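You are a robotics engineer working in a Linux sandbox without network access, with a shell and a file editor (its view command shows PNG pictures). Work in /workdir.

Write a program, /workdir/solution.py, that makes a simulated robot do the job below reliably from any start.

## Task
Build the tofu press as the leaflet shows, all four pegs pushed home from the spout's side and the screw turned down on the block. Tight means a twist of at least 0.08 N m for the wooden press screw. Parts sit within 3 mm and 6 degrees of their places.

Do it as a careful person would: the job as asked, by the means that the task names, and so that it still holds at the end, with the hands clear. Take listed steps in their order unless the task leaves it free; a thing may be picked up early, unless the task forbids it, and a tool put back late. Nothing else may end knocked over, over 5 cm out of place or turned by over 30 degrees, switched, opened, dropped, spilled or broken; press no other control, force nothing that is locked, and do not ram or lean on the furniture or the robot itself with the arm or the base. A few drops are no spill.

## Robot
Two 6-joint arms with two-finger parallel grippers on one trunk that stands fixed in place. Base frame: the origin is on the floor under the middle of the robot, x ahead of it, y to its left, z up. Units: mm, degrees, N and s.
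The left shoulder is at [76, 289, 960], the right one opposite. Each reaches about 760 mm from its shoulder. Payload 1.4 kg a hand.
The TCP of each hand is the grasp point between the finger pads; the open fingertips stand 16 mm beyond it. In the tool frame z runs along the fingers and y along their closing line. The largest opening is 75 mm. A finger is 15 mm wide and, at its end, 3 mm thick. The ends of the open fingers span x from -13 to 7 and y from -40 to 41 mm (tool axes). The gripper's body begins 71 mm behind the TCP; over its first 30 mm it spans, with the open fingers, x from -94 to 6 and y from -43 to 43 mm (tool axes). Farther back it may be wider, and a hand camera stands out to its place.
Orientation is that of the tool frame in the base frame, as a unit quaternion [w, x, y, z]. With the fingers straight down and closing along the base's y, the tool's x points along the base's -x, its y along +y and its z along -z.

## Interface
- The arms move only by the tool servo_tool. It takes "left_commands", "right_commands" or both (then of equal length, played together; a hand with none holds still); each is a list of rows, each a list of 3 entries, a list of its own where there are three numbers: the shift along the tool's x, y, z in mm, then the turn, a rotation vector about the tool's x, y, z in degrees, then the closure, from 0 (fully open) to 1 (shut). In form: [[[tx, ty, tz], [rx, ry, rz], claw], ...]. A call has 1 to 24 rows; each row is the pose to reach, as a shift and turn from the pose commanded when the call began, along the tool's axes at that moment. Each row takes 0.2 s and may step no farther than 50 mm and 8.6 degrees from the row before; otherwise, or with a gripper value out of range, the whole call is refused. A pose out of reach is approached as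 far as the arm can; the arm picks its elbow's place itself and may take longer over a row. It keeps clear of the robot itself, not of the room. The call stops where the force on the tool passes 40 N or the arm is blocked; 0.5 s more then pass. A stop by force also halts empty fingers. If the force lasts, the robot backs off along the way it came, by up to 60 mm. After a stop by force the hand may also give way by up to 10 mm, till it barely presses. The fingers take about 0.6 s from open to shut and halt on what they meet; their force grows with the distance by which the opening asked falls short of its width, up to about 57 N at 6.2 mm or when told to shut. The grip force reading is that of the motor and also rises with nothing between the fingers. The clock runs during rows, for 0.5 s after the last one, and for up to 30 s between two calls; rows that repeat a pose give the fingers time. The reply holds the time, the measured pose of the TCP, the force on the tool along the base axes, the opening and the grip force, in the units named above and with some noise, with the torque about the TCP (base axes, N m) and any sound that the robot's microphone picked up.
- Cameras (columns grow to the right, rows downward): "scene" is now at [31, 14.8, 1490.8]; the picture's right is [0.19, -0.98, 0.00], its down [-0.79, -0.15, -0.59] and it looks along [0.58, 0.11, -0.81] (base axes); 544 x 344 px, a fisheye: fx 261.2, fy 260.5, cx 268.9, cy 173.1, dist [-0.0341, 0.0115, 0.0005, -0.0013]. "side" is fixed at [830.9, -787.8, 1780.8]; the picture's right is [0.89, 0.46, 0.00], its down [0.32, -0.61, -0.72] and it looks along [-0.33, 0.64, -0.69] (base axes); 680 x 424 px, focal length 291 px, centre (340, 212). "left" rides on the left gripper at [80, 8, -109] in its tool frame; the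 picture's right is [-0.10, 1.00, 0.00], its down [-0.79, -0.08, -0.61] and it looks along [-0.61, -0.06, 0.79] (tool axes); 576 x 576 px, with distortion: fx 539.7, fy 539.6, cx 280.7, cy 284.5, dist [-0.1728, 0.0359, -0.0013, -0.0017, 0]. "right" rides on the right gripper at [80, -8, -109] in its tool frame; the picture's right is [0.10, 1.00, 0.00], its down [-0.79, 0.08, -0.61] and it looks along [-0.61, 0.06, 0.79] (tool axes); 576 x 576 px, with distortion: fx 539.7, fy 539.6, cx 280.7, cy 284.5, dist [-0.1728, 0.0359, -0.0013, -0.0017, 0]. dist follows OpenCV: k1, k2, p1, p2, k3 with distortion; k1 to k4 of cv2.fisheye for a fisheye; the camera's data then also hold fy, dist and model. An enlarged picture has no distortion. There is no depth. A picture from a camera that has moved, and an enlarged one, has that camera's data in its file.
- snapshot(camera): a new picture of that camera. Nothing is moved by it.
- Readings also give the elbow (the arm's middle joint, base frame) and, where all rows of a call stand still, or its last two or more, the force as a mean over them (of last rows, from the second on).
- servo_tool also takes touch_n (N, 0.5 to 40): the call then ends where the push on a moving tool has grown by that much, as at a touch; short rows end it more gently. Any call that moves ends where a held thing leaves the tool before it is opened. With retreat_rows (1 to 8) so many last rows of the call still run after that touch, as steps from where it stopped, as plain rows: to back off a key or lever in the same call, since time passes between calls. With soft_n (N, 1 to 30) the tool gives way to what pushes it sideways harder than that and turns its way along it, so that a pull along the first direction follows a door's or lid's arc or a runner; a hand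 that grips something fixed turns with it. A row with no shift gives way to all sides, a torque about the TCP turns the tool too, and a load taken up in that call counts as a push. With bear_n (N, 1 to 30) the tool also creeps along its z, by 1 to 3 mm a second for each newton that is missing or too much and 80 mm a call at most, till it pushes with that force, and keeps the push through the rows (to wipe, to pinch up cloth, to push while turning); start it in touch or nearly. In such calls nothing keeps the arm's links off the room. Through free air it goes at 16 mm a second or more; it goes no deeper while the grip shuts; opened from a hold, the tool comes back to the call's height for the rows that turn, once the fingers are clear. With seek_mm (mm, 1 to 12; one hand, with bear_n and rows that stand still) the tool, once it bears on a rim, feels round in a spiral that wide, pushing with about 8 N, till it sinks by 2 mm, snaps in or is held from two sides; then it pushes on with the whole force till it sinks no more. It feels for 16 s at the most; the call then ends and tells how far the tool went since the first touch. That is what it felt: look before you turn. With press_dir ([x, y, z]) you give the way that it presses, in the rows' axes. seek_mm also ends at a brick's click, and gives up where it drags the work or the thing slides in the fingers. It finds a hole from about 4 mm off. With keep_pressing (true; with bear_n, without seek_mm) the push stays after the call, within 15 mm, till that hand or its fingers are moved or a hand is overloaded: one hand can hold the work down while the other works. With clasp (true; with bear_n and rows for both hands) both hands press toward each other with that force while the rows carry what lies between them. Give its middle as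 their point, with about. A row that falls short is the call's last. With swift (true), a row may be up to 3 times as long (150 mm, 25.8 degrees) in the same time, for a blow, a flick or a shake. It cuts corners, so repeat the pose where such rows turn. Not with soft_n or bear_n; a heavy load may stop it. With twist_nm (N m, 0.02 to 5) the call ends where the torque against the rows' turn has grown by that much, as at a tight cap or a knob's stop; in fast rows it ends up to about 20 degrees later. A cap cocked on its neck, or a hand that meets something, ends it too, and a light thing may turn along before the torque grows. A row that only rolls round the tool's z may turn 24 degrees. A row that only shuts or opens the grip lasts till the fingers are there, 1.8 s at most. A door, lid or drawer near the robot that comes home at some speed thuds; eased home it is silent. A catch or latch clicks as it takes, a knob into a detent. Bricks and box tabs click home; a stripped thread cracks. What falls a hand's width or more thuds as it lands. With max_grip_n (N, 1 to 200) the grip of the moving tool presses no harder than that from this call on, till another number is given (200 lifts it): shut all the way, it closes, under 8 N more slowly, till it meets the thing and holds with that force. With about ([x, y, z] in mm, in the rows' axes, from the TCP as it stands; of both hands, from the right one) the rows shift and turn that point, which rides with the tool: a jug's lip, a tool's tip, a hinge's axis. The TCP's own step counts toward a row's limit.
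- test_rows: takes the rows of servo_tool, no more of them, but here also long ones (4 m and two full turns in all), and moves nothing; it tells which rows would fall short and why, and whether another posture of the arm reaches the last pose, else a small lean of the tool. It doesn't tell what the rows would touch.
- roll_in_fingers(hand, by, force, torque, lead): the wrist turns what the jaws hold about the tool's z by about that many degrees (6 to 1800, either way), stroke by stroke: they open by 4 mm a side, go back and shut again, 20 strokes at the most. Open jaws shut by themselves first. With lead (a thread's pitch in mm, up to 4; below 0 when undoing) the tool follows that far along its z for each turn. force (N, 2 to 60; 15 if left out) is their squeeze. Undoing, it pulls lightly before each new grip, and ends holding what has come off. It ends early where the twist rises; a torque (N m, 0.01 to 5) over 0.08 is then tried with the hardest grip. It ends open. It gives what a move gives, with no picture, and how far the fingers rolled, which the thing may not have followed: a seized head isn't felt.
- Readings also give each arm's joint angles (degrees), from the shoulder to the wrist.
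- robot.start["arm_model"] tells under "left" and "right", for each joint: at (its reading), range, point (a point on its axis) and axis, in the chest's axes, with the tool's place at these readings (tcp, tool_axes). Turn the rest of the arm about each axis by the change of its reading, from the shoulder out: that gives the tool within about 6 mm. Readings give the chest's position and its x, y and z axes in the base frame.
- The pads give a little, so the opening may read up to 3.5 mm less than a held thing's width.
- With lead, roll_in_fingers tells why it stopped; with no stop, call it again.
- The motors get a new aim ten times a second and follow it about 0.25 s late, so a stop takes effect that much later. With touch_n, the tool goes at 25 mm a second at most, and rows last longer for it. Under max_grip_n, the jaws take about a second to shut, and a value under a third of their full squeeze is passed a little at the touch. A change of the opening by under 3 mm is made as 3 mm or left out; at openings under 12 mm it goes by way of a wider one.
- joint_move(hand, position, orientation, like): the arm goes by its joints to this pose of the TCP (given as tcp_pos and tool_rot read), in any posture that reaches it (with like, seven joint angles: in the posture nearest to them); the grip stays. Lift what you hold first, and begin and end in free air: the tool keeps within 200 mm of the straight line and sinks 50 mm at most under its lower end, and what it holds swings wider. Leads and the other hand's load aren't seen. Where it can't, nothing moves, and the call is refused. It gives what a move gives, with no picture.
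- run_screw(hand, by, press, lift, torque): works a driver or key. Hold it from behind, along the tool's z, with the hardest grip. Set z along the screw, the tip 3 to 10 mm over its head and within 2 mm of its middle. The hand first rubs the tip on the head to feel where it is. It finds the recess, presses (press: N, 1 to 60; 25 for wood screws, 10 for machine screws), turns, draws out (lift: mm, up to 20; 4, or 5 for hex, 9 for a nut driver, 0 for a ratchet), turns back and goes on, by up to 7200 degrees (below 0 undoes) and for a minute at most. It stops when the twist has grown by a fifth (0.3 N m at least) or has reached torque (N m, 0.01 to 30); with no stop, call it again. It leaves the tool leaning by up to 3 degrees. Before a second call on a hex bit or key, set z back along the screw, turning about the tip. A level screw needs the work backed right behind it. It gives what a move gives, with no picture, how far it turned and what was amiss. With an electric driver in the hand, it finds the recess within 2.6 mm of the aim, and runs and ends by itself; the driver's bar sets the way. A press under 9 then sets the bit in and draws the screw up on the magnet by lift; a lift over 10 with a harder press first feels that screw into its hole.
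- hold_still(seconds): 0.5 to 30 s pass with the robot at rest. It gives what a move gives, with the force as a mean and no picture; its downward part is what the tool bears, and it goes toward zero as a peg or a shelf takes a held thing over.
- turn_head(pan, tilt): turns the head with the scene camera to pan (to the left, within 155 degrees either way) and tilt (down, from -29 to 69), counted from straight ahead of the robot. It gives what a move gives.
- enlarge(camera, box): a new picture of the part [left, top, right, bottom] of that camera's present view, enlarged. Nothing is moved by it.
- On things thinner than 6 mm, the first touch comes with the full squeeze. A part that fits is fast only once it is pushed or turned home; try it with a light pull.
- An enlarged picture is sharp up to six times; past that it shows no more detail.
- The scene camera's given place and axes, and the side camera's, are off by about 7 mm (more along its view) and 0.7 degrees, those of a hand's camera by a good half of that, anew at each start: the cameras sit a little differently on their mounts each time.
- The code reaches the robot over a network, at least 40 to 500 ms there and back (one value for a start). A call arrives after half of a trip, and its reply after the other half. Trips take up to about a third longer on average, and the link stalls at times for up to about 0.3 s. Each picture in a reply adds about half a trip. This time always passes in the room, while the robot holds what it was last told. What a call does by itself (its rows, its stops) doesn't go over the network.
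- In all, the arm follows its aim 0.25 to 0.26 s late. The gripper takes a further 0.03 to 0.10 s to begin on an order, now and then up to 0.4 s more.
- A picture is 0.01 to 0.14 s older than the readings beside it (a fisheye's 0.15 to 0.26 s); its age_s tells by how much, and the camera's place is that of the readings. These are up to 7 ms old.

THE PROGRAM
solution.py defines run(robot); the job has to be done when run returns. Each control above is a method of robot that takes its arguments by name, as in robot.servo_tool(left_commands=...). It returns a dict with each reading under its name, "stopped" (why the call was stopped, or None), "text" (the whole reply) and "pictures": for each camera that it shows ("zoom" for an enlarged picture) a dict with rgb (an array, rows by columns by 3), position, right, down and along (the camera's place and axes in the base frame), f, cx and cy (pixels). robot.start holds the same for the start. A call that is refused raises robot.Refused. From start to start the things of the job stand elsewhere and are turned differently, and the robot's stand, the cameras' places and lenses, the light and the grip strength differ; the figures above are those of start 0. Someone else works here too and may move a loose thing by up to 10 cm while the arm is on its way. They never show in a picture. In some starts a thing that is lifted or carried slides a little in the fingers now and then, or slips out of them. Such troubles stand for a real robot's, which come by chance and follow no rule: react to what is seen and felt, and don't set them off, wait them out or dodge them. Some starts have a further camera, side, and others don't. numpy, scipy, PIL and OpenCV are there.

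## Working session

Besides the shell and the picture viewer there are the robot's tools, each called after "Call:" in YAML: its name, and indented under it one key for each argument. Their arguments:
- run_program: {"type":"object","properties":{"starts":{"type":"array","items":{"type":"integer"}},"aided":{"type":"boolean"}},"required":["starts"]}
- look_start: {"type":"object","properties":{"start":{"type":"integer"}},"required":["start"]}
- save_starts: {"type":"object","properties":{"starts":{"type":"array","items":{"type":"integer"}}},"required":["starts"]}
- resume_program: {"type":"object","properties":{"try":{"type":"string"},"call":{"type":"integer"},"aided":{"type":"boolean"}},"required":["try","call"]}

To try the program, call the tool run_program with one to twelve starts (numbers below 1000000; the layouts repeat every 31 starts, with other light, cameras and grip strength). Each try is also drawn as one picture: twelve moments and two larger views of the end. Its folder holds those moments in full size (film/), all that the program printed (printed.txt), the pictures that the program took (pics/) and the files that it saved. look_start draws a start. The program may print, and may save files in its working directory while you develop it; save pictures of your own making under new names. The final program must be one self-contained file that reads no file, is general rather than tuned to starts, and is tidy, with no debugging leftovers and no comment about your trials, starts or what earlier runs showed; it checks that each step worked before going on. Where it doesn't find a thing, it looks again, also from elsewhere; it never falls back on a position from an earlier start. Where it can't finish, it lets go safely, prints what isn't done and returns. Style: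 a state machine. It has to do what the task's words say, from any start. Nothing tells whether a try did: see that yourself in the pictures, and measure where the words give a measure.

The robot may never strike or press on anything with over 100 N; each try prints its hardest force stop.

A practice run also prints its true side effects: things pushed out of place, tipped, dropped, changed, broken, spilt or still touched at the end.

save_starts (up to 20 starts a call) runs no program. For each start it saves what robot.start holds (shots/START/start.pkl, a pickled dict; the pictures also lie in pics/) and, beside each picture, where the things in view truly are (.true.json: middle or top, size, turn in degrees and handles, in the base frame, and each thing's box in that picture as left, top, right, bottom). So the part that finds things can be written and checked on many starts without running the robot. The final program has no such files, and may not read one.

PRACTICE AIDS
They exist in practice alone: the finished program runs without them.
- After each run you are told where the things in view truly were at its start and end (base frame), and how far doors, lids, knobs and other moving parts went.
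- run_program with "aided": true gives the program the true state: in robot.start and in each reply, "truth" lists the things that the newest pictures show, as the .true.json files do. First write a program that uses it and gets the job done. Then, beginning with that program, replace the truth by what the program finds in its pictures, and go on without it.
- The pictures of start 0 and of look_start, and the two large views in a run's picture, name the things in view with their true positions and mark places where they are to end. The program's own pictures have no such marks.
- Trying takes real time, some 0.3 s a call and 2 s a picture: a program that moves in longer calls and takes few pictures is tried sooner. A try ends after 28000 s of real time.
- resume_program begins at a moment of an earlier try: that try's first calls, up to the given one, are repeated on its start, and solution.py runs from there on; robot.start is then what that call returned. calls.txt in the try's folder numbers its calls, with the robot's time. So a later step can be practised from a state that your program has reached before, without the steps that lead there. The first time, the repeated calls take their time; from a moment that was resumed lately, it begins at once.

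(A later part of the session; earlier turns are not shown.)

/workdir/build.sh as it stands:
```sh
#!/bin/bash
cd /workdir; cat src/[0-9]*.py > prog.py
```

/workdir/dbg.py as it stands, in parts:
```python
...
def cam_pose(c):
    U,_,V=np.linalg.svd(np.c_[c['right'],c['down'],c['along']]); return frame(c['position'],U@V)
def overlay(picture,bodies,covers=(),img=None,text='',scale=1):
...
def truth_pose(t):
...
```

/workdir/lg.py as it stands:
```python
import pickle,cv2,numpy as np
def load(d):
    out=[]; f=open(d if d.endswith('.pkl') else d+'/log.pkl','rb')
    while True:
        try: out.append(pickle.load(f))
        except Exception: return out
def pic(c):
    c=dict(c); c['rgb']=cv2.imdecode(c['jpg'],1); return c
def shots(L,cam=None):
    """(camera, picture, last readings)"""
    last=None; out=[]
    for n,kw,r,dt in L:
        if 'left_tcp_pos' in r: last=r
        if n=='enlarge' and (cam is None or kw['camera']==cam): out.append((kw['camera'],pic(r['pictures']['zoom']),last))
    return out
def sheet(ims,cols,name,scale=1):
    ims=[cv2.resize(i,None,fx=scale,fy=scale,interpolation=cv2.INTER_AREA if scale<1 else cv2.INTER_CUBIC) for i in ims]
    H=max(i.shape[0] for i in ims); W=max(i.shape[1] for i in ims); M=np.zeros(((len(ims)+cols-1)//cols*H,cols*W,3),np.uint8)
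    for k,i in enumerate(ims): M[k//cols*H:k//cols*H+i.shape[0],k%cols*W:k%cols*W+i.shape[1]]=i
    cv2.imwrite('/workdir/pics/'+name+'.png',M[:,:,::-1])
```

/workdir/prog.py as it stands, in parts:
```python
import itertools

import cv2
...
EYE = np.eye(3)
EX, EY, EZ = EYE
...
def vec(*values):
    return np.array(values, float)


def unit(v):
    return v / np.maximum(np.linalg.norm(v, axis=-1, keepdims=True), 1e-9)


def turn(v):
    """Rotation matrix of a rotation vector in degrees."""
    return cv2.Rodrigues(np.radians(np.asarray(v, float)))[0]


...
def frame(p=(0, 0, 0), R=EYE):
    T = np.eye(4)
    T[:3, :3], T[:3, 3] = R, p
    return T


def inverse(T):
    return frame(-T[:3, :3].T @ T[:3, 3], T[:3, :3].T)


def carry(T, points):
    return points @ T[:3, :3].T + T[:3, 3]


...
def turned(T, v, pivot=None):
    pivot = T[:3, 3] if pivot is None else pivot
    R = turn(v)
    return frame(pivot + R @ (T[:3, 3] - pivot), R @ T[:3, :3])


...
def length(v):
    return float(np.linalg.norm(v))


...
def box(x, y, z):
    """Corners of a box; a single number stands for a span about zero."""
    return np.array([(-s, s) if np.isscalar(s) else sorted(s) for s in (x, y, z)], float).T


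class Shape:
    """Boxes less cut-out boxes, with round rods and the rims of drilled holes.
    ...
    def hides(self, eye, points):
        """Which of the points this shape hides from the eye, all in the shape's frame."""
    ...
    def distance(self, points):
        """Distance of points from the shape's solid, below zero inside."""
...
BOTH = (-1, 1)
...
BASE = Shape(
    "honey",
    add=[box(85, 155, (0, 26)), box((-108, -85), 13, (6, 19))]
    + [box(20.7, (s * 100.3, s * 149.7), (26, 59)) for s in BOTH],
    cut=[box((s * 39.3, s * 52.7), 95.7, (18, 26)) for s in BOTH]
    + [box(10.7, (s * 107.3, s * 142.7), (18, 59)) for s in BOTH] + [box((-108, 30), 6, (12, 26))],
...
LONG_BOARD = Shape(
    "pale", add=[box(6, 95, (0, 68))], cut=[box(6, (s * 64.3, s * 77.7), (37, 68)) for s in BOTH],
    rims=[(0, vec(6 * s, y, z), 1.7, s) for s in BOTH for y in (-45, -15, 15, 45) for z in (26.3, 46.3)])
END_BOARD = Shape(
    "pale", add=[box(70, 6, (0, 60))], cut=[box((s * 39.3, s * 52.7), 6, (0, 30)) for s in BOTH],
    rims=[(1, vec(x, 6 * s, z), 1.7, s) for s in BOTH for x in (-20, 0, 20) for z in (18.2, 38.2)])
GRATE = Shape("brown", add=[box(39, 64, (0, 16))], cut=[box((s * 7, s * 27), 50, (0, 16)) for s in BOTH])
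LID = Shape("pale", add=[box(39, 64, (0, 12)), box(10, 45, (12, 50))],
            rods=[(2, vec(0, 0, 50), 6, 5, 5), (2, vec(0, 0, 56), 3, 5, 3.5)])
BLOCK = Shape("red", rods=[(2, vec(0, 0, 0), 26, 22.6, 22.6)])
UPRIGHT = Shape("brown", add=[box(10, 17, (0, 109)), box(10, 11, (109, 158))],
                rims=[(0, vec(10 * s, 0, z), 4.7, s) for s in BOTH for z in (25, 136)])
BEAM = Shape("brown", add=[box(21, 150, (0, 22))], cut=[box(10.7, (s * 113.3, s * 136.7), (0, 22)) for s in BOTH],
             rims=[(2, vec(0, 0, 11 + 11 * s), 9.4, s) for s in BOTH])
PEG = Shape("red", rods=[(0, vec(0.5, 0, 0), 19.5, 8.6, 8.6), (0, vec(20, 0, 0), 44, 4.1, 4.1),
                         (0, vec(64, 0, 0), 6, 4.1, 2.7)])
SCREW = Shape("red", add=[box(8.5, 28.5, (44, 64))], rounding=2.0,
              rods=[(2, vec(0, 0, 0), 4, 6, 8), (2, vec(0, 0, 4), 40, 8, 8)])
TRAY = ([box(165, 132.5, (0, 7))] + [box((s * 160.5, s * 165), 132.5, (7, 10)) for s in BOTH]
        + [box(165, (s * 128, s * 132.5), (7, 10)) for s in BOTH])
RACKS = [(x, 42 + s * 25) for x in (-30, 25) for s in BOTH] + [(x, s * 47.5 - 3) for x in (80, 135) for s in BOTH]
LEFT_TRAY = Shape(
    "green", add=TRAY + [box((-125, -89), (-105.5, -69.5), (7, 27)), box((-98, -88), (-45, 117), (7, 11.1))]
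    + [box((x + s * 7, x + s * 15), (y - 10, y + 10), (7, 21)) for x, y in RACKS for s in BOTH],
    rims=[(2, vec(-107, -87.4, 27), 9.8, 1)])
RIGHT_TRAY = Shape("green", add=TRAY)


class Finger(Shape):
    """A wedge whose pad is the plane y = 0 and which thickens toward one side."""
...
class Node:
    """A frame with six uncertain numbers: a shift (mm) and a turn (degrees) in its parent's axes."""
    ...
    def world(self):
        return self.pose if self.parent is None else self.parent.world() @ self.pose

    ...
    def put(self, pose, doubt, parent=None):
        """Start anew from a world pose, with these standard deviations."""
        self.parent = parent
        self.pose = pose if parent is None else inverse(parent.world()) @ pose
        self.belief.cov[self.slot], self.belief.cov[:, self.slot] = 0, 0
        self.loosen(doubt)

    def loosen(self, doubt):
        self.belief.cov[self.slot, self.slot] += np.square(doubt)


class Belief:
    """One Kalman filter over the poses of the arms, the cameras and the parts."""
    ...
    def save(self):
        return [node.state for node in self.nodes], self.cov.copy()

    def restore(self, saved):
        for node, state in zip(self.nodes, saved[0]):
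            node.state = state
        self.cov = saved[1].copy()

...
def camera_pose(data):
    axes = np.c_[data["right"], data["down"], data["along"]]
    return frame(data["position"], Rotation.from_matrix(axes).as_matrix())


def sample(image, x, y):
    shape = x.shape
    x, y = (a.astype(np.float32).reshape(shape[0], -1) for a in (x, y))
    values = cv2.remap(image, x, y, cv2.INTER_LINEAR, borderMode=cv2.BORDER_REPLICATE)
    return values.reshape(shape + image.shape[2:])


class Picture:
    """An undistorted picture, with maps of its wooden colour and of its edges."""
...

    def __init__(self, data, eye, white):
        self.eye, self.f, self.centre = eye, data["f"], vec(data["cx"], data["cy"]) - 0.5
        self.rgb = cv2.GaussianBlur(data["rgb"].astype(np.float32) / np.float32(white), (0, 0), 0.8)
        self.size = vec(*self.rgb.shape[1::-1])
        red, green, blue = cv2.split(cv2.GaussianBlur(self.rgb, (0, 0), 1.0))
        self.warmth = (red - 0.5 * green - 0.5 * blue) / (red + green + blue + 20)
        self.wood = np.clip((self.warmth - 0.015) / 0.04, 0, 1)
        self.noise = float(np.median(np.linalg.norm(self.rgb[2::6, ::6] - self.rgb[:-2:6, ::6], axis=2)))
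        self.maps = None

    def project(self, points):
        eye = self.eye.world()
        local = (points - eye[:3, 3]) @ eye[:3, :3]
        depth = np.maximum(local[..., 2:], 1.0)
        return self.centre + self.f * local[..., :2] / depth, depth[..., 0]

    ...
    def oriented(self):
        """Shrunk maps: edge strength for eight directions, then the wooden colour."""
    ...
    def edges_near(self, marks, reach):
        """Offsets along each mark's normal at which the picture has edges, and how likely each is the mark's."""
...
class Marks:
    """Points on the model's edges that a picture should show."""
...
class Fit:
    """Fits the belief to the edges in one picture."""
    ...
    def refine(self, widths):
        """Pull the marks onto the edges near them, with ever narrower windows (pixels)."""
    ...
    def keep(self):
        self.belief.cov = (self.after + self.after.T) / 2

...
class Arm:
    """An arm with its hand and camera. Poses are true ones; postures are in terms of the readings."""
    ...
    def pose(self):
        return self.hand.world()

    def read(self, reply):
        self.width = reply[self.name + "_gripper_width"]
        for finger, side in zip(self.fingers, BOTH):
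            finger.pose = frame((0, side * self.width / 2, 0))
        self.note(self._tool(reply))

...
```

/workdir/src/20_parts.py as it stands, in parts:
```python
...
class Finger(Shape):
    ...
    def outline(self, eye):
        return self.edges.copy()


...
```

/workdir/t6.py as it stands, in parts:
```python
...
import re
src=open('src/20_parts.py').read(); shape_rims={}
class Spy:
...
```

```bash
cd /workdir && cat > a8.py <<'E'
import pickle,numpy as np,glob
np.set_printoptions(precision=2,suppress=True,linewidth=170)
L=[dict(e,f=f) for f in glob.glob('runs/009_*/fine.pkl') for e in pickle.load(open(f,'rb'))]
for mode in range(4):
    s=''
    for it in range(6):
        E=[e for e in L if e['mode']==mode and e['it']==it]
        d=np.array([np.linalg.norm(e['err'][0]) for e in E]); r=np.array([np.linalg.norm(e['err'][1]) for e in E])
        s+=' | %.2f %.2f r%.2f'%(np.median(d),np.max(d),np.median(r))
    print(mode,s)
    Q=np.array([[(e['q1']-e['q'])*np.sign(e['d']) for e in L if e['mode']==mode and e['it']==it] for it in range(3)])
    print('  repeat sd',np.sqrt(Q.var(0,ddof=1).mean(0)),'mean over',Q.mean((0,1)),'sd',Q.mean(0).std(0))
E=[e for e in L if e['mode']==9]
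for g in range(0,40,10):
    print(((np.array([e['q']-e['q1'] for e in E[g:g+10]]))*np.sign(E[g]['d'])).T)
E
python3 a8.py
```

```text
0  | 3.35 5.09 r0.25 | 2.27 3.83 r0.30 | 1.63 5.92 r0.34 | 1.59 4.32 r0.25 | 1.28 4.68 r0.27 | 1.47 4.56 r0.19
  repeat sd [0.18 0.23 0.29 0.23 0.17 0.16] mean over [ 0.05 -0.12  0.16  0.08  0.08  0.1 ] sd [0.1  0.18 0.3  0.27 0.12 0.13]
1  | 3.11 4.66 r0.61 | 3.39 8.27 r0.46 | 3.03 4.58 r0.47 | 1.40 4.98 r0.26 | 1.57 3.59 r0.23 | 1.09 1.94 r0.24
  repeat sd [0.12 0.18 0.47 0.36 0.14 0.17] mean over [ 0.12  0.13  0.13 -0.09  0.    0.03] sd [0.07 0.23 0.34 0.16 0.08 0.12]
2  | 3.02 4.51 r0.43 | 3.22 4.68 r0.60 | 3.25 3.99 r0.57 | 1.32 2.26 r0.21 | 0.82 1.52 r0.28 | 1.04 2.54 r0.19
  repeat sd [0.1  0.14 0.2  0.17 0.2  0.16] mean over [ 0.09  0.13  0.2  -0.09 -0.09 -0.01] sd [0.08 0.18 0.17 0.15 0.11 0.07]
3  | 1.47 3.00 r0.26 | 1.79 3.12 r0.29 | 1.55 3.63 r0.30 | 1.11 2.39 r0.28 | 0.88 1.73 r0.19 | 1.39 2.44 r0.20
  repeat sd [0.08 0.16 0.26 0.21 0.1  0.09] mean over [-0.06 -0.    0.05 -0.13 -0.04 -0.07] sd [0.07 0.15 0.16 0.15 0.07 0.1 ]
[[ 0.31  0.43  0.5   0.44  0.6   0.53  0.49  0.6   0.41  0.47]
 [ 0.49  0.49  0.55  0.5   0.28  0.43  0.47  0.58  0.33  0.4 ]
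 [ 0.24  0.36  0.36  0.33  0.51  0.54  0.26  0.33  0.41  0.44]
 [-0.11  0.05  0.2   0.25  0.43  0.47  0.18  0.2   0.3   0.29]
 [ 0.31  0.34  0.53  0.22  0.45  0.65  0.6   0.82  0.53  0.64]
 [ 0.46  0.46  0.62  0.71  0.84  0.88  0.51  0.61  0.56  0.62]]
[[ 0.14  0.29  0.36  0.26  0.39  0.21  0.21  0.28  0.2   0.31]
 [ 0.57  0.68  0.7   0.76  0.81  0.92  0.88  0.77  0.51  0.6 ]
 [ 0.49  0.2   0.07  0.11  0.06  0.09 -0.13 -0.26 -0.17 -0.11]
 [ 0.5   0.35  0.15  0.21  0.09  0.35  0.08 -0.28  0.02  0.04]
 [ 0.15  0.29  0.48  0.37  0.5   0.14  0.18  0.27  0.03  0.18]
 [ 0.44  0.48  0.39  0.39  0.51  0.37  0.27  0.35  0.05  0.27]]
[[ 0.32  0.29  0.42  0.47  0.36  0.26  0.21  0.31  0.27  0.39]
 [ 1.15  1.06  0.9   0.94  0.45  0.58  0.59  0.57  0.68  0.79]
 [-0.22 -0.16 -0.03 -0.29 -0.15 -0.04  0.01  0.3   0.08  0.19]
 [-0.23 -0.1   0.13 -0.22 -0.11  0.05  0.09  0.41  0.19  0.28]
 [ 0.13  0.19  0.35  0.43  0.38  0.32  0.32  0.34  0.41  0.53]
 [ 0.1   0.2   0.31  0.37  0.54  0.6   0.23  0.22  0.31  0.43]]
[[ 0.37  0.26  0.22  0.31  0.41  0.39  0.36  0.32  0.34  0.27]
 [ 0.84  0.91  0.7   0.31  0.43  0.56  0.62  0.56  0.75  0.67]
 [-0.04 -0.03  0.05  0.28  0.39  0.41  0.42  0.49  0.25  0.28]
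 [-0.27 -0.14  0.4   0.67  0.8   0.67  0.49  0.34  0.22  0.3 ]
 [ 0.46  0.54  0.53  0.61  0.72  0.64  0.71  0.66  0.71  0.53]
 [ 0.21  0.32  0.09  0.15  0.26  0.23  0.27  0.18  0.22  0.19]]
```

```bash
cd /workdir
cat > c1.py <<'E'
from dbg import *
import collections
D=collections.defaultdict(list)
for st in [1,3,4,6,7,8,9,10,11,13,15,16]:
    R=pickle.load(open('runs/005_start%d/fit.pkl'%st,'rb')); b=Belief()
    bodies=[Node(b,n,T,shape=truth_pose(t)[0]) for (n,T),t in zip(R['things'],R['truth'])]
    v0=R['views'][0]; head=v0['eye']@inverse(cam_pose(v0['pic']))
    c=pic(v0['pic']); p=Picture(c,Node(b,'e',v0['eye']),(1,1,1))
    g=np.array([(x,y,740) for x in range(330,700,10) for y in range(-500,500,10)],float); px=p.project(g)[0]; col=sample(p.rgb,px[:,:1],px[:,1:])[:,0]
    sat=(col.max(1)-col.min(1))/col.max(1); k=(sat<.2)&(col.mean(1)>np.median(col.mean(1))); white=np.median(col[k],0); print(st,white,k.mean())
    f=lambda col: np.c_[np.log((col[:,0]+4)/(col[:,1]+4)*white[1]/white[0]),np.log((col[:,1]+4)/(col[:,2]+4)*white[2]/white[1]),np.log(col[:,1]/white[1])]
    for v in R['views'][1:4]:
        c=pic(v['pic']); p=Picture(c,Node(b,'e',head@cam_pose(c)),(1,1,1)); m=Marks(p,bodies,())
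        q=m.pixel-3.5*m.normal; col=sample(p.rgb,q[:,:1],q[:,1:])[:,0]
        for i,bd in enumerate(bodies):
            k=(m.owner==i)&m.outline
            if k.any(): D[bd.name].append(f(col[k]))
    px=p.project(np.array([R['things'][-6][1][:3,3]+[0,55,0]+np.array([x,0,0]) for x in range(-100,100,5)]))[0]; D['tray'].append(f(sample(p.rgb,px[:,:1],px[:,1:])[:,0]))
for n,v in D.items():
    a=np.vstack(v); print(n.ljust(22),*np.percentile(a,[10,50,90],axis=0).T)
print({k:(v if k!='jpg' else 0) for k,v in load('runs/005_start1')[0][2]['pictures']['scene'].items()})
print({k:(v if k!='jpg' else 0) for k,v in load('runs/005_start1')[0][2]['pictures']['left'].items()})
print({k:(v if k!='jpg' else 0) for k,v in R['views'][2]['pic'].items()})
for n,kw,r,dt in load('runs/005_start1')[:6]: print(n,list(r),list(r['pictures']))
E
OMP_NUM_THREADS=1 python3 c1.py; cat src/e3.py | head -40
```

```text
1 [181.87 193.65 187.15] 0.3264864864864865
3 [126.06 134.1  126.4 ] 0.30783783783783786
4 [158.69 164.89 158.35] 0.3035135135135135
6 [210.54 214.28 199.91] 0.3927027027027027
7 [153.32 161.61 155.3 ] 0.3027027027027027
8 [178.87 193.99 186.33] 0.32594594594594595
9 [192.1  197.89 188.73] 0.31594594594594594
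10 [185.03 191.86 187.9 ] 0.3308108108108108
11 [186.4  193.25 187.94] 0.35621621621621624
13 [186.32 201.03 205.99] 0.32972972972972975
15 [167.16 178.24 173.77] 0.3045945945945946
16 [162.96 176.1  174.23] 0.3310810810810811
tofu press base        [0.25 0.28 0.31] [0.41 0.44 0.49] [-0.89 -0.3  -0.11]
press lid              [0.17 0.2  0.23] [0.29 0.33 0.39] [-0.87 -0.09  0.04]
round pressure block   [0.13 0.38 0.48] [0.04 0.13 0.22] [-1.48 -1.18 -1.03]
press upright          [0.38 0.42 0.45] [0.36 0.45 0.54] [-1.52 -0.88 -0.46]
wooden press screw     [0.2  0.42 0.54] [0.05 0.14 0.24] [-1.83 -1.37 -1.03]
long side board        [0.17 0.21 0.25] [0.3  0.36 0.44] [-0.92 -0.33  0.01]
short end board        [0.02 0.17 0.23] [0.19 0.31 0.42] [-1.13 -0.52  0.15]
locking peg            [0.37 0.45 0.51] [0.13 0.19 0.25] [-1.62 -1.29 -1.12]
slatted drain grate    [0.31 0.38 0.44] [0.27 0.37 0.44] [-1.66 -0.67 -0.42]
cross beam             [0.39 0.42 0.46] [0.37 0.44 0.51] [-1.46 -0.83 -0.5 ]
tray                   [-0.05 -0.04  0.42] [0.11 0.12 0.44] [-0.67 -0.37 -0.3 ]
{'position': array([  11.9,   10.9, 1472.6]), 'right': array([ 0.18, -0.98,  0.  ]), 'down': array([-0.92, -0.17, -0.36]), 'along': array([ 0.36,  0.07, -0.93]), 'f': 261.2, 'cx': 268.9, 'cy': 173.1, 'fy': 260.5, 'dist': array([-0.03,  0.01,  0.  , -0.  ]), 'model': 'fisheye', 'age_s': 0.185, 'jpg': 0}
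{'position': array([ 180.8,   91.1, 1123.8]), 'right': array([0.1 , 0.99, 0.  ]), 'down': array([ 0.78, -0.08,  0.62]), 'along': array([ 0.62, -0.06, -0.79]), 'f': 539.7, 'cx': 280.7, 'cy': 284.5, 'fy': 539.6, 'dist': array([-0.17,  0.04, -0.  , -0.  ,  0.  ]), 'model': 'radial', 'age_s': 0.043, 'jpg': 0}
{'position': array([  34.1,   -0.1, 1492.9]), 'right': array([-0., -1.,  0.]), 'down': array([-0.79,  0.  , -0.61]), 'along': array([ 0.61, -0.  , -0.79]), 'f': 919.2, 'cx': 639.1, 'cy': 158.7, 'age_s': 0.198, 'jpg': 0}
start ['stopped', 'text', 'clock', 'left_tcp_pos', 'left_tool_rot', 'left_force', 'left_ft_torque', 'left_gripper_width', 'left_grasp_force', 'left_joint angles', 'left_elbow', 'right_tcp_pos', 'right_tool_rot', 'right_force', 'right_ft_torque', 'right_gripper_width', 'right_grasp_force', 'right_joint angles', 'right_elbow', 'chest position', 'chest axes', 'head pan, tilt', 'truth', 'arm_model', 'pictures'] ['scene', 'right', 'left', 'side']
servo_tool ['stopped', 'text', 'clock', 'left_tcp_pos', 'left_tool_rot', 'left_force', 'left_ft_torque', 'left_gripper_width', 'left_grasp_force', 'left_joint angles', 'left_elbow', 'right_tcp_pos', 'right_tool_rot', 'right_force', 'right_ft_torque', 'right_gripper_width', 'right_grasp_force', 'right_joint angles', 'right_elbow', "left joints allow a turn about the tool's z of", "right joints allow a turn about the tool's z of", 'chest position', 'chest axes', 'head pan, tilt', 'truth', 'pictures'] []
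class Y:
    def __init__(s,robot):
        s.r=robot; s.last=robot.start; s.claw={'left':0,'right':0}
        s.cmd={h:s.pose(h) for h in SIDE}
    def pose(s,h): return A(s.last[h+'_tcp_pos'],float),quat(s.last[h+'_tool_rot'])
    def path(s,paths,**kw):
        n=max(len(p) for p in paths.values()); args={}
        for h,P in paths.items():
            p0,R0=s.cmd[h]; P=P+[P[-1]]*(n-len(P))
            args[h+'_commands']=[[(R0.T@(p-p0)).tolist(),np.degrees(Rot.from_matrix(R0.T@R).as_rotvec()).tolist(),s.claw[h]] for p,R in P]
        s.last=s.r.servo_tool(**args,**kw)
        for h,P in paths.items():
            s.cmd[h]=P[-1] if not s.last['stopped'] else s.pose(h)
        s.r.note('cmd',cmd=dict(s.cmd))
        if s.last['stopped']: print(s.last['stopped'])
    def line(s,h,p,R,step=45):
        p0,R0=s.cmd[h]; w=np.degrees(Rot.from_matrix(R0.T@R).as_rotvec()); p=A(p,float)
        n=int(max(np.linalg.norm(p-p0)/step,np.linalg.norm(w)/8.4,1)+0.999)
        return [(p0+(p-p0)*(i+1)/n,R0@rv(w*(i+1)/n)) for i in range(n)]
    def go(s,**t):
        s.path({h:s.line(h,*v) for h,v in t.items()})
def run(robot):
    robot=Logged(robot); x=Y(robot); T=time.time(); rng=np.random.default_rng(int(robot.start['left_tcp_pos'][0]*10))
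    park={'left':([250,500,1000],down(10)),'right':([250,-500,1000],down(-10))}
    x.go(**park)
    robot.turn_head(pan=0,tilt=52)
    r=robot.snapshot(camera='scene'); c=r['pictures']['scene']
    B=A([t['centre'] for t in r['truth'] if 'base' in t['name']][0])
    robot.enlarge(camera='scene',box=[100,90,440,260])
    for P,h in [(B+[-60,0,-20],62),(B+[-40,340,-20],62),(B+[-60,-340,-20],62)]:
        u=proj(c,P); robot.enlarge(camera='scene',box=[int(u[0]-h),int(u[1]-h),int(u[0]+h),int(u[1]+h)])
    def shot(h): robot.enlarge(camera=h,box=[0,0,576,576])
    def rand_view(h,P,zmin):
        for k in range(3000):
            az=np.degrees(np.arctan2(P[1]+300*SIDE[h],P[0]-60))+rng.uniform(-50,50)
            p,R=look(h,P+rng.normal(size=3)*[20,30,0],rng.uniform(230,330),rng.uniform(25,65),az)
            ax=P-(p+R@CAM[h]); ax/=np.linalg.norm(ax); Q=rv(ax*rng.uniform(-50,50))
            p,R=P+Q@(p-P),Q@R
            p=p+R@A([-25,0,0])
            if p[2]>zmin and (p+R@CAM[h])[2]>zmin and p[0]<B[0]+40 and ik(h,p,R)[1]>8: return p,RTraceback (most recent call last):
  File "/workdir/c1.py", line 24, in <module>
    for n,kw,r,dt in load('runs/005_start1')[:6]: print(n,list(r),list(r['pictures']))
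                                                                       ~^^^^^^^^^^^^
KeyError: 'pictures'
```

```bash
cd /workdir && python3 -c "
import cv2,numpy as np,glob
from lg import *
fs=['h00','h03','h06','h09','b0','b2','a1','l01']
sheet([cv2.imread('runs/004_start0/%s.png'%f)[:,:,::-1] for f in fs],4,'m',0.8)"
```

```text
(no output)
```

View /workdir/pics/m.png

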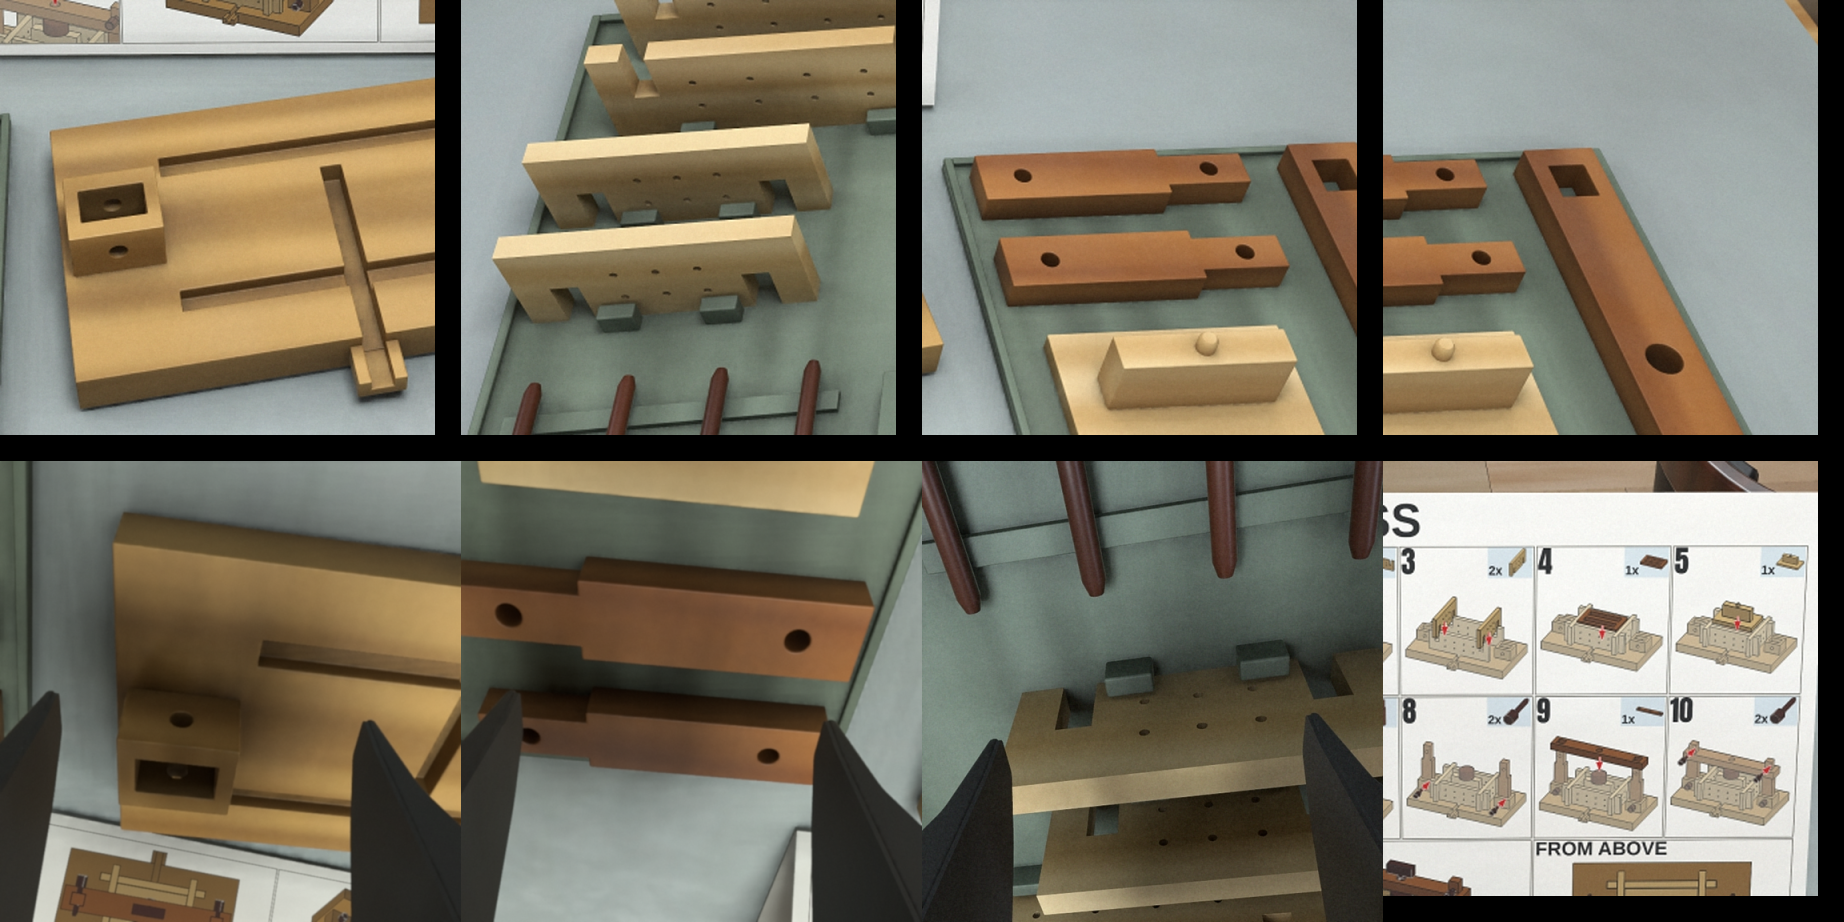

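```bash
cd /workdir && python3 - <<'E'
s=open('src/20_parts.py').read()
s=s.replace('''RACKS = [(x, 42 + s * 25) for x in (-30, 25) for s in BOTH] + [(x, s * 47.5 - 3) for x in (80, 135) for s in BOTH]''','''RACKS = [(x, 42.3 + s * 25) for x in (-30, 25) for s in BOTH] + [(x, s * 50 - 3) for x in (80, 135) for s in BOTH]''')
s=s.replace('''box((-125, -89), (-105.5, -69.5), (7, 27)), box((-98, -88), (-45, 117), (7, 11.1))]''','''box((-125, -89), (-105.5, -69.5), (7, 26.3)), box((-98, -88), (-45, 119), (7, 11.1))]''')
s=s.replace('''box((x + s * 7, x + s * 15), (y - 10, y + 10), (7, 21))''','''box((x + s * 7.7, x + s * 15), (y - 9, y + 9), (7, 21))''')
s=s.replace('''rims=[(2, vec(-107, -87.4, 27), 9.8, 1)])''','''rims=[(2, vec(-107, -87.4, 26.3), 9.8, 1)])''')
s=s.replace('''RIGHT_TRAY = Shape("green", add=TRAY)
''','''RIGHT_TRAY = Shape("green", add=TRAY)
LEAFLET = Shape("paper", add=[box((118 + 0.2 * z, 300), 215, (z, z + 75)) for z in range(0, 300, 75)])
''')
s+='''CUFF = Shape("finger", rods=[(2, vec(-44, 0, -250), 160, 34, 34)], add=[box((50, 105), 30, (-140, -90))])
LIMB = Shape("finger", rods=[(2, vec(0, 0, -35), 330, 42, 42)])


def hand_balls(width):
    """Balls (centre and radius, in the tool's frame) that stand for a hand with this opening."""
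    z, back, thick = Finger.PROFILE.T
    balls = []
    for level in (14.7, 10, 5, 0, -6, -13, -21, -30, -40):
        rear, radius = np.interp(level, z, back), np.interp(level, z, thick) / 2
        for x in np.linspace(rear + radius, 7 - radius, int((7 - rear) / (5 + radius)) + 2):
            balls += [(x, s * (width / 2 + radius), level, radius) for s in BOTH]
    balls += [(x, s * (width / 2 + 11), -60, 15) for x in (-84, -62, -42, -22, -2) for s in BOTH]
    balls += [(x, y, -84, 18) for x in (-82, -56, -30, -5) for y in (-32, 0, 32)]
    balls += [(-44, 0, level, 40) for level in (-115, -150, -185, -220)]
    return np.array(balls + [(20, 0, -115, 26), (50, 0, -120, 28), (86, -12, -118, 30), (86, 12, -118, 30)])


class Kind:
    """A shape with its weight, the axes that may be up when it rests, its symmetry and the places to grip it.

    A pinch is (point, closing axis, width); the hand may come to it from any side that the part leaves free.
    """

    def __init__(self, name, shape, ups=(EZ,), spin=(2, 1), weight=0.0, pinches=(), yaws=range(0, 360, 10)):
        self.name, self.shape, self.weight, self.pinches = name, shape, weight, pinches
        self.centre = (shape.lo + shape.hi) / 2
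        axis, count = spin
        self.turns = np.array([turned(np.eye(4), EYE[axis] * 360 * k / count, self.centre) for k in range(count)])
        self.attitudes = []
        for up, yaw in itertools.product(ups, yaws):
            R = turn(yaw * EZ) @ turn(90 * np.cross(up, EZ) + 180 * EX * (up[2] < 0))
            twins = (R @ self.turns[:, :3, :3])[:, None]
            if not self.attitudes or np.abs(twins - self.attitudes).max((2, 3)).min() > (0.3 if count > 2 else 0.01):
                self.attitudes.append(R)
        self.samples = shape.edges[::4, :3]

    def resting(self, R, spot):
        """The pose in which the part rests in this attitude with its middle over a spot."""
        low = ((self.shape.corners - self.centre) @ R[2]).min()
        return frame(spot - low * EZ - R @ self.centre, R)

    @functools.cached_property
    def grips(self):
        """Tool poses in the part's frame, with the width and the drawback of each."""
        poses, widths, costs = [], [], []
        for point, axis, width in self.pinches:
            balls = hand_balls(width + 7)
            for sign, angle, depth in itertools.product(BOTH, range(0, 360, 10), (0, 6, 11)):
                along = turn(EYE[axis] * angle)[:, (axis + 1) % 3]
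                T = frame(point - depth * along, np.c_[np.cross(sign * EYE[axis], along), sign * EYE[axis], along])
                if (self.shape.distance(carry(T, balls[:, :3])) - balls[:, 3]).min() > 1:
                    poses.append(T)
                    widths.append(width)
                    costs.append(0.12 * depth + 0.015 * length(point - self.centre) + 5 * (width > 60))
        return np.array(poses), np.array(widths), np.array(costs)


SQUARE = range(-24, 25, 3)
KINDS = [
    Kind("left tray", LEFT_TRAY, yaws=SQUARE),
    Kind("right tray", RIGHT_TRAY, yaws=SQUARE),
    Kind("base", BASE, yaws=SQUARE),
    Kind("beam", BEAM, (EZ, EX), (2, 2), 1.7, [(vec(0, y, 12), 0, 42) for y in (0, 25)] + [(vec(0, 25, 11), 2, 22)]),
    Kind("grate", GRATE, (EZ,), (2, 2), 0.8, [(vec(0, y, 8), 0, 14) for y in (0, 14)] + [(vec(0, 57, 8), 1, 14)]),
    Kind("upright", UPRIGHT, (EX, EY, EZ), (2, 2), 0.6,
         [(vec(0, 0, z), 1, 34) for z in (60, 85)] + [(vec(0, 0, z), 0, 20) for z in (65, 95)]),
    Kind("lid", LID, (EZ,), (2, 2), 1.2, [(vec(0, y, 36), 0, 20) for y in (0, 20)]),
    Kind("long board", LONG_BOARD, (EZ, EX, -EZ), (2, 2), 0.9,
         [(vec(0, 86.35, 55), 1, 17.3), (vec(0, 0, 52), 0, 12), (vec(0, 35, 52), 0, 12), (vec(0, 0, 34), 2, 68)]),
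    Kind("end board", END_BOARD, (EZ, EY, -EZ), (2, 2), 0.55,
         [(vec(x, 0, 46), 1, 12) for x in (0, 18)] + [(vec(61.35, 0, 12), 0, 17.3), (vec(0, 0, 30), 2, 60)]),
    Kind("screw", SCREW, (EX, EZ, -EZ), (2, 2), 0.2, [(vec(0, 0, 54), 1, 57), (vec(0, 0, 54), 0, 17)]),
    Kind("block", BLOCK, (EZ,), (2, 18), 0.3, [(vec(0, 0, 14), 0, 45.2)]),
    Kind("peg", PEG, (EZ, EX), (0, 24), 0.05, [(vec(10, 0, 0), 1, 16)])]
KIND = {kind.name: kind for kind in KINDS}
'''
open('src/20_parts.py','w').write(s)
s=open('src/10_geometry.py').read()
s=s.replace('import itertools\n','import functools\nimport itertools\n')
open('src/10_geometry.py','w').write(s)
s=open('src/30_belief.py').read()
s=s.replace('''    def __init__(self, data, eye, white):''','''    def __init__(self, data, eye):''').replace('''.astype(np.float32) / np.float32(white), (0, 0), 0.8)''','''.astype(np.float32), (0, 0), 0.8)''')
open('src/30_belief.py','w').write(s)
E
./build.sh; OMP_NUM_THREADS=1 python3 -c "
from prog import *
import time
for k in KINDS:
    t=time.time(); print(k.name,len(k.attitudes),len(k.grips[0]),len(k.samples),round(time.time()-t,2))
print(len(hand_balls(20)))"
```

```text
left tray 17 0 1355 0.0
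right tray 17 0 785 0.0
base 17 0 1045 0.0
beam 54 232 344 0.1
grate 18 218 324 0.1
upright 90 604 170 0.1
lid 18 177 249 0.08
long board 72 421 259 0.14
end board 72 532 211 0.19
screw 72 432 68 0.11
block 1 216 47 0.03
peg 17 216 25 0.06
120
```

```bash
cd /workdir && sed -i 's/> (0.3 if count > 2 else 0.01):/> 0.14 * (count > 2) + 1e-3:/' src/20_parts.py && cat > src/50_survey.py <<'E'


# ---------------------------------------------------------------- finding things on the table

class Survey:
    """The head's pictures, joined into a plan view of the table, in which parts are searched by colour and outline."""
    NEAR, FAR, HALF = 170, 790, 760
    TINTS = {"pale": (0.2, 0.35), "honey": (0.28, 0.44), "brown": (0.41, 0.42), "red": (0.44, 0.17),
             "green": (-0.04, 0.125)}

    def __init__(self, world, tiles):
        self.world = world
        at, down = np.array(tiles[0]["position"], float), np.c_[-EY, -EX, -EZ]
        f = at[2] - world.table.pose[2, 3]
        view = dict(f=f, cx=self.HALF - at[1], cy=self.FAR - at[0])
        size = (2 * self.HALF, self.FAR - self.NEAR)
        total, weights = 0, 0
        for tile in tiles:
            warp = self._lens(view) @ down.T @ camera_pose(tile)[:3, :3] @ np.linalg.inv(self._lens(tile))
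            rows, columns = (np.minimum(np.arange(n), np.arange(n)[::-1]) / n for n in tile["rgb"].shape[:2])
            weight = (np.minimum.outer(rows, columns) * tile["f"] / 500).astype(np.float32) ** 4
            weight = cv2.warpPerspective(weight, warp, size)[..., None]
            total, weights = total + weight * cv2.warpPerspective(tile["rgb"], warp, size), weights + weight
        eye = world.plan_eye
        eye.pose = inverse(camera_pose(tiles[0])) @ frame(at, down)
        self.picture = Picture(dict(view, rgb=total / (weights + 1e-12)), eye)
        self._colours()

    @staticmethod
    def _lens(data):
        return np.array([[data["f"], 0, data["cx"] - 0.5], [0, data["f"], data["cy"] - 0.5], [0, 0, 1]])

    def _colours(self):
        """Maps of how well each spot has each of the kit's tints, judged against the bare table."""
        small = cv2.resize(self.picture.rgb, None, fx=1 / 3, fy=1 / 3, interpolation=cv2.INTER_AREA) + 4
        hue = np.log(small[..., :2] / small[..., 1:])
        middle = (slice(40, -50), slice(60, -60))
        grey = (np.abs(hue[middle]).max(2) < 0.15) & (small[middle][..., 1] > np.median(small[middle][..., 1]))
        hue -= np.median(hue[middle][grey], 0)
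        light = small[..., 1] / np.median(small[middle][grey][:, 1])
        bare = (np.linalg.norm(hue, axis=2) < 0.045) & (light > 0.6) & (light < 1.15)
        _, labels, stats, _ = cv2.connectedComponentsWithStats(cv2.erode(np.uint8(bare), np.ones((3, 3))))
        patches = np.isin(labels, 1 + np.flatnonzero(stats[1:, 4] > 0.15 * stats[1:, 4].max()))
        self.top = cv2.fillConvexPoly(np.zeros(bare.shape, np.uint8), cv2.convexHull(cv2.findNonZero(np.uint8(patches))), 1)
        self.tints = {name: np.minimum(1.6 * np.exp(-0.5 * (((hue - tint) / (0.055, 0.07)) ** 2).sum(2)), 1)
                      for name, tint in self.TINTS.items()}
        self.tints["green"] = np.clip((hue[..., 1] - hue[..., 0] - 0.06) / 0.05, 0, 1) * (hue[..., 0] < 0.03)

    def ground(self, cells, height=0.0):
        """Points at a height over the table that cells (column, row) of the shrunk maps show."""
        picture, eye = self.picture, self.picture.eye.world()
        rays = np.c_[(3 * cells + 1 - picture.centre) / picture.f, np.ones(len(cells))] @ eye[:3, :3].T
        return eye[:3, 3] + rays * (self.world.table.pose[2, 3] + height - eye[2, 3]) / rays[:, 2:]

    def front(self):
        """Slope and offset of the table's front edge, as x against y."""
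        columns = np.flatnonzero(self.top.any(0))
        columns = columns[len(columns) // 4:-len(columns) // 4]
        edge = self.ground(np.c_[columns, len(self.top) - self.top[::-1, columns].argmax(0)])
        return np.polyfit(edge[:, 1], edge[:, 0], 1)

    def explain(self, part):
        """Take a found part's area out of the maps of its tint."""
        mask = np.zeros(self.top.shape, np.uint8)
        for lo, hi in part.shape.hull:
            corners = carry(part.world(), np.array(list(itertools.product(*zip(lo - 1.5, hi + 1.5)))))
            cells = np.round((self.picture.project(corners)[0] - 1) / 3).astype(np.int32)
            cv2.fillConvexPoly(mask, cv2.convexHull(cells), 1)
        self.tints[part.shape.tint] = self.tints[part.shape.tint] * (1 - mask)
        if part.shape.tint == "honey":
            for name in ("pale", "brown"):
                self.tints[name] = self.tints[name] * (1 - 0.4 * mask)

    def _spots(self, part):
        """Where a part's middle may be: on a grid, near its tint and over the table."""
        tint = self.tints[part.shape.tint] * cv2.dilate(self.top, np.ones((19, 19)))
        span = np.clip(np.sort(part.shape.hi - part.shape.lo)[1] / 3, 5, 60).astype(int)
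        share = cv2.blur(tint, (span, span))
        cells = np.argwhere(share > 0.22)[:, ::-1]
        cells = cells[(cells % (1 if span < 10 else 2) == 0).all(1)]
        return cells[cells[:, 0] > self.top.shape[1] / 2] if part.name == "right tray" else (
            cells[cells[:, 0] < self.top.shape[1] / 2] if part.name == "left tray" else cells)

    def _matches(self, part, R, spots):
        """How well the part, resting in this attitude, fits the picture at each of some spots near each other."""
        T = part.kind.resting(R, spots.mean(0))
        rows = part.shape.outline(carry(inverse(T), self.picture.eye.world()[:3, 3]))
        rows = rows[::len(rows) // 150 + 1]
        outward = rows[:, 6:9] + rows[:, 9:12]
        seen = ~part.shape.hides(carry(inverse(T), self.picture.eye.world()[:3, 3]), rows[:, :3] + 0.25 * outward)
        rows, outward = rows[seen], outward[seen]
        pixel, depth = self.picture.project(carry(T, rows[:, :3]))
        along, out = (self.picture.project(carry(T, rows[:, :3] + 0.1 * v))[0] - pixel for v in (rows[:, 3:6], outward))
        normal = unit(np.c_[-along[:, 1], along[:, 0]])
        normal *= np.sign((normal * out).sum(1, keepdims=True))
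        layer = np.round(np.arctan2(normal[:, 1], normal[:, 0]) * 8 / np.pi).astype(int) % 8
        slides = self.picture.project(spots)[0] - self.picture.project(spots.mean(0))[0]
        cells = np.float32((pixel + slides[:, None] * (depth.max() / depth)[:, None] + 0.5) / 3)
        maps, tint = self.picture.oriented(), self.tints[part.shape.tint]
        score = 0
        for image, step, weight, plane in ((maps, 0, 1.2, layer), (tint, -1, 0.7, 0), (tint, 1.6, -0.35 * rows[:, 12], 0)):
            x, y = np.moveaxis((cells + np.float32(step * normal)).astype(np.int32), -1, 0)
            flat = (plane * tint.shape[0] + np.clip(y, 0, tint.shape[0] - 1)) * tint.shape[1] + np.clip(x, 0, tint.shape[1] - 1)
            score = score + (image.ravel()[flat] * weight).mean(1)
        return score

    def _guesses(self, part, count):
        cells, found = self._spots(part), []
        patch = (cells // 50) @ (1, 100)
        for group in (cells[patch == key] for key in np.unique(patch)):
            for R in part.kind.attitudes:
                spots = self.ground(group, np.ptp(part.shape.corners @ R[2]) / 2 + 5)
                spots[:, 2] = self.world.level(spots, part)
                scores = self._matches(part, R, spots)
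                found += [(scores[k], part.kind.resting(R, spots[k])) for k in np.argsort(-scores)[:1 + 2 * (count > 6)]]
        found.sort(key=lambda entry: -entry[0])
        guesses = []
        for _, T in found:
            twins = T @ part.kind.turns
            if all(np.abs(carry(other, part.shape.corners) - part.shape.corners @ twins[:, :3, :3].transpose(0, 2, 1)
                          - twins[:, None, :3, 3]).max((1, 2)).min() > 14 for other in guesses):
                guesses.append(T)
                if len(guesses) == count:
                    break
        return guesses

    def worth(self, part, others):
        """How well the picture bears out a part where it is believed to be, from 0 to 1."""
        marks = Marks(self.picture, [part], others)
        if len(marks.point) < 8:
            return 0.0
        offsets, likely = self.picture.edges_near(marks, 4)
        edges = (likely * np.exp(-0.5 * (offsets / 1.3) ** 2)).max(1)
        inside = (marks.pixel - 3 * marks.normal - 1) / 3
        tint = sample(self.tints[part.shape.tint].astype(np.float32), inside[:, :1], inside[:, 1:])[:, 0]
        return float((edges * (0.15 + 0.85 * tint)).sum() / (len(edges) + 4))

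    def _settle(self, part, guess, others):
        self.world.lay(part, guess, 4, 5)
        fit = Fit(self.world.belief, self.picture, [part], others)
        fit.refine([5, 3.5, 2.2, 1.5])
        fit.keep()

    def find(self, parts, least=0.3):
        """Look for some parts of one kind; those that are found become known."""
        belief, guesses = self.world.belief, self._guesses(parts[0], 3 + 3 * len(parts))
        others, before, tried = self.world.known(), belief.save(), []
        for guess in guesses:
            self._settle(parts[0], guess, others)
            tried.append((self.worth(parts[0], others), parts[0].world()))
            belief.restore(before)
        tried.sort(key=lambda entry: -entry[0])
        for part in parts:
            while tried and not part.known:
                before, others = belief.save(), self.world.known()
                self._settle(part, tried.pop(0)[1], others)
                part.known = self.worth(part, others) > least and self.world.overlap(part) < 5
                if part.known:
                    self.explain(part)
                else:
                    belief.restore(before)
E
cat > src/55_world.py <<'E'


# ---------------------------------------------------------------- the robot's picture of the room

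class Part(Node):
    """One thing of the kit. It rests on the table, rides in a hand or sits in the press, as its parent tells."""

    def __init__(self, belief, kind, table):
        super().__init__(belief, kind.name, np.eye(4), table, kind.shape)
        self.kind, self.known, self.step = kind, False, None

    @property
    def middle(self):
        return carry(self.world(), self.kind.centre)


class World:
    COUNTS = {"long board": 2, "end board": 2, "upright": 2, "peg": 4}

    def __init__(self, robot):
        self.robot, self.belief = robot, Belief()
        self.table = Node(self.belief, "table", frame((0, 0, 740)))
        self.table.loosen([0, 0, 12, 0, 0, 0])
        self.head = Node(self.belief, "head", np.eye(4))
        self.plan_eye = Node(self.belief, "plan", np.eye(4), self.head)
        self.parts = [Part(self.belief, kind, self.table) for kind in KINDS for _ in range(self.COUNTS.get(kind.name, 1))]
        self.trays, self.base = self.parts[:2], self.parts[2]
        self.leaflet = Node(self.belief, "leaflet", np.eye(4), self.table, LEAFLET)
        self.arms = [Arm(self, "left", -1), Arm(self, "right", 1)]
        self.edge = None

    def known(self):
        return [part for part in self.parts if part.known]

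    def level(self, spots, part=None):
        """Height of what a thing would rest on at some spots: the table, a tray or the base's plate."""
        heights = np.full(len(spots), self.table.pose[2, 3])
        for body, half, top in [(tray, (165, 132.5), 7) for tray in self.trays] + [(self.base, (85, 155), 26)]:
            if body.known and body is not part and part not in self.parts[:3]:
                heights += top * (np.abs(carry(inverse(body.world()), spots)[:, :2]) < half).all(1)
        return heights

    def lay(self, part, pose, shift, rot):
        """Take it that a part rests about here, on whatever lies under its middle."""
        spot = carry(pose, part.kind.centre)
        corners = self.level(carry(pose, part.shape.corners), part)
        spot[2] = self.level(spot[None], part)[0]
        up = np.abs(pose[2, :3]).argmax()
        R = turn(np.degrees(np.cross(pose[:3, up] * np.sign(pose[2, up]), EZ))) @ pose[:3, :3]
        loose = 1 if np.ptp(corners) < 1 and part.name not in ("peg", "screw") else 8 if np.ptp(corners) < 1 else 25
        part.put(part.kind.resting(R, spot), [shift, shift, 0.1 * loose, 0.12 * loose, 0.12 * loose, rot], self.table)

    def overlap(self, part):
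        """How deep a part reaches into the other known things."""
        points = carry(part.world(), part.kind.samples)
        return max([0] + [-body.shape.distance(carry(inverse(body.world()), points)).min()
                          for body in self.known() if body is not part and body not in self.trays])

    def study(self, tiles):
        """Check the known parts against the head's pictures, and search them for the others."""
        survey = Survey(self, tiles)
        for kind in KINDS:
            missing = [part for part in self.parts if part.kind is kind and not part.known]
            if missing:
                survey.find(missing)
        fit = Fit(self.belief, survey.picture, self.known())
        fit.refine([2.5, 1.5])
        fit.keep()
        self.edge = survey.front()
        return survey
E
cat > s1.py <<'E'
from dbg import *
import sys,time
class R: pass
ims=[]
for st in map(int,sys.argv[1:]):
    L=load('runs/005_start%d'%st); r=R(); r.start=dict(L[0][2]); w=World(r)
    truth=[r['truth'] for n,kw,r,dt in L if n=='snapshot'][0]
    tiles=[c for _,c,_ in shots(L,'scene')[:4]]
    w.head.put(camera_pose(tiles[0]),[7,7,9,.7,.7,.7]); t=time.time()
    s=w.study(tiles); t=time.time()-t
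    s2=Survey(w,tiles); out=''
    TT=[truth_pose(t) for t in truth]; D=[]
    for p in w.parts:
        if not p.known: out+=' MISSING '+p.name; continue
        c=[carry(T,p.kind.centre)-p.middle for sh,T in TT if sh is p.shape]
        out+=' %.2f'%s2.worth(p,[q for q in w.known() if q is not p])
        if c: D.append(min(c,key=length))
    D=np.array(D); print(st,'%.1fs'%t,out,'| off',np.median(D,0),'max',np.abs(D-np.median(D,0)).max().round(1),'edge',w.edge,'table',w.table.pose[2,3].round(1))
    ims.append(overlay(s.picture,w.known(),text=str(st)))
sheet(ims[:3],1,'m')
E
./build.sh; OMP_NUM_THREADS=1 python3 s1.py 7 16 6
```

```text
7 12.2s  0.66 0.54 0.70 0.75 0.74 0.78 0.62 0.72 0.71 0.62 0.62 0.52 0.38 MISSING block 0.53 0.57 MISSING peg MISSING peg | off [-4.69 -1.74  1.38] max 18.0 edge [  0.03 282.23] table 738.6
16 9.8s  0.70 0.55 0.73 0.76 0.80 0.84 0.72 0.71 0.77 0.69 0.63 0.52 0.41 MISSING block 0.48 0.53 0.53 0.49 | off [  5.86 -12.69  -3.35] max 4.1 edge [  0.   277.18] table 743.3
6 15.3s  0.60 0.45 0.67 0.60 MISSING grate 0.67 0.37 0.41 0.38 MISSING long board 0.37 0.30 0.37 0.49 0.61 0.52 0.49 0.53 | off [-1.24 -8.44  3.36] max 683.9 edge [  0.01 234.22] table 736.6
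```

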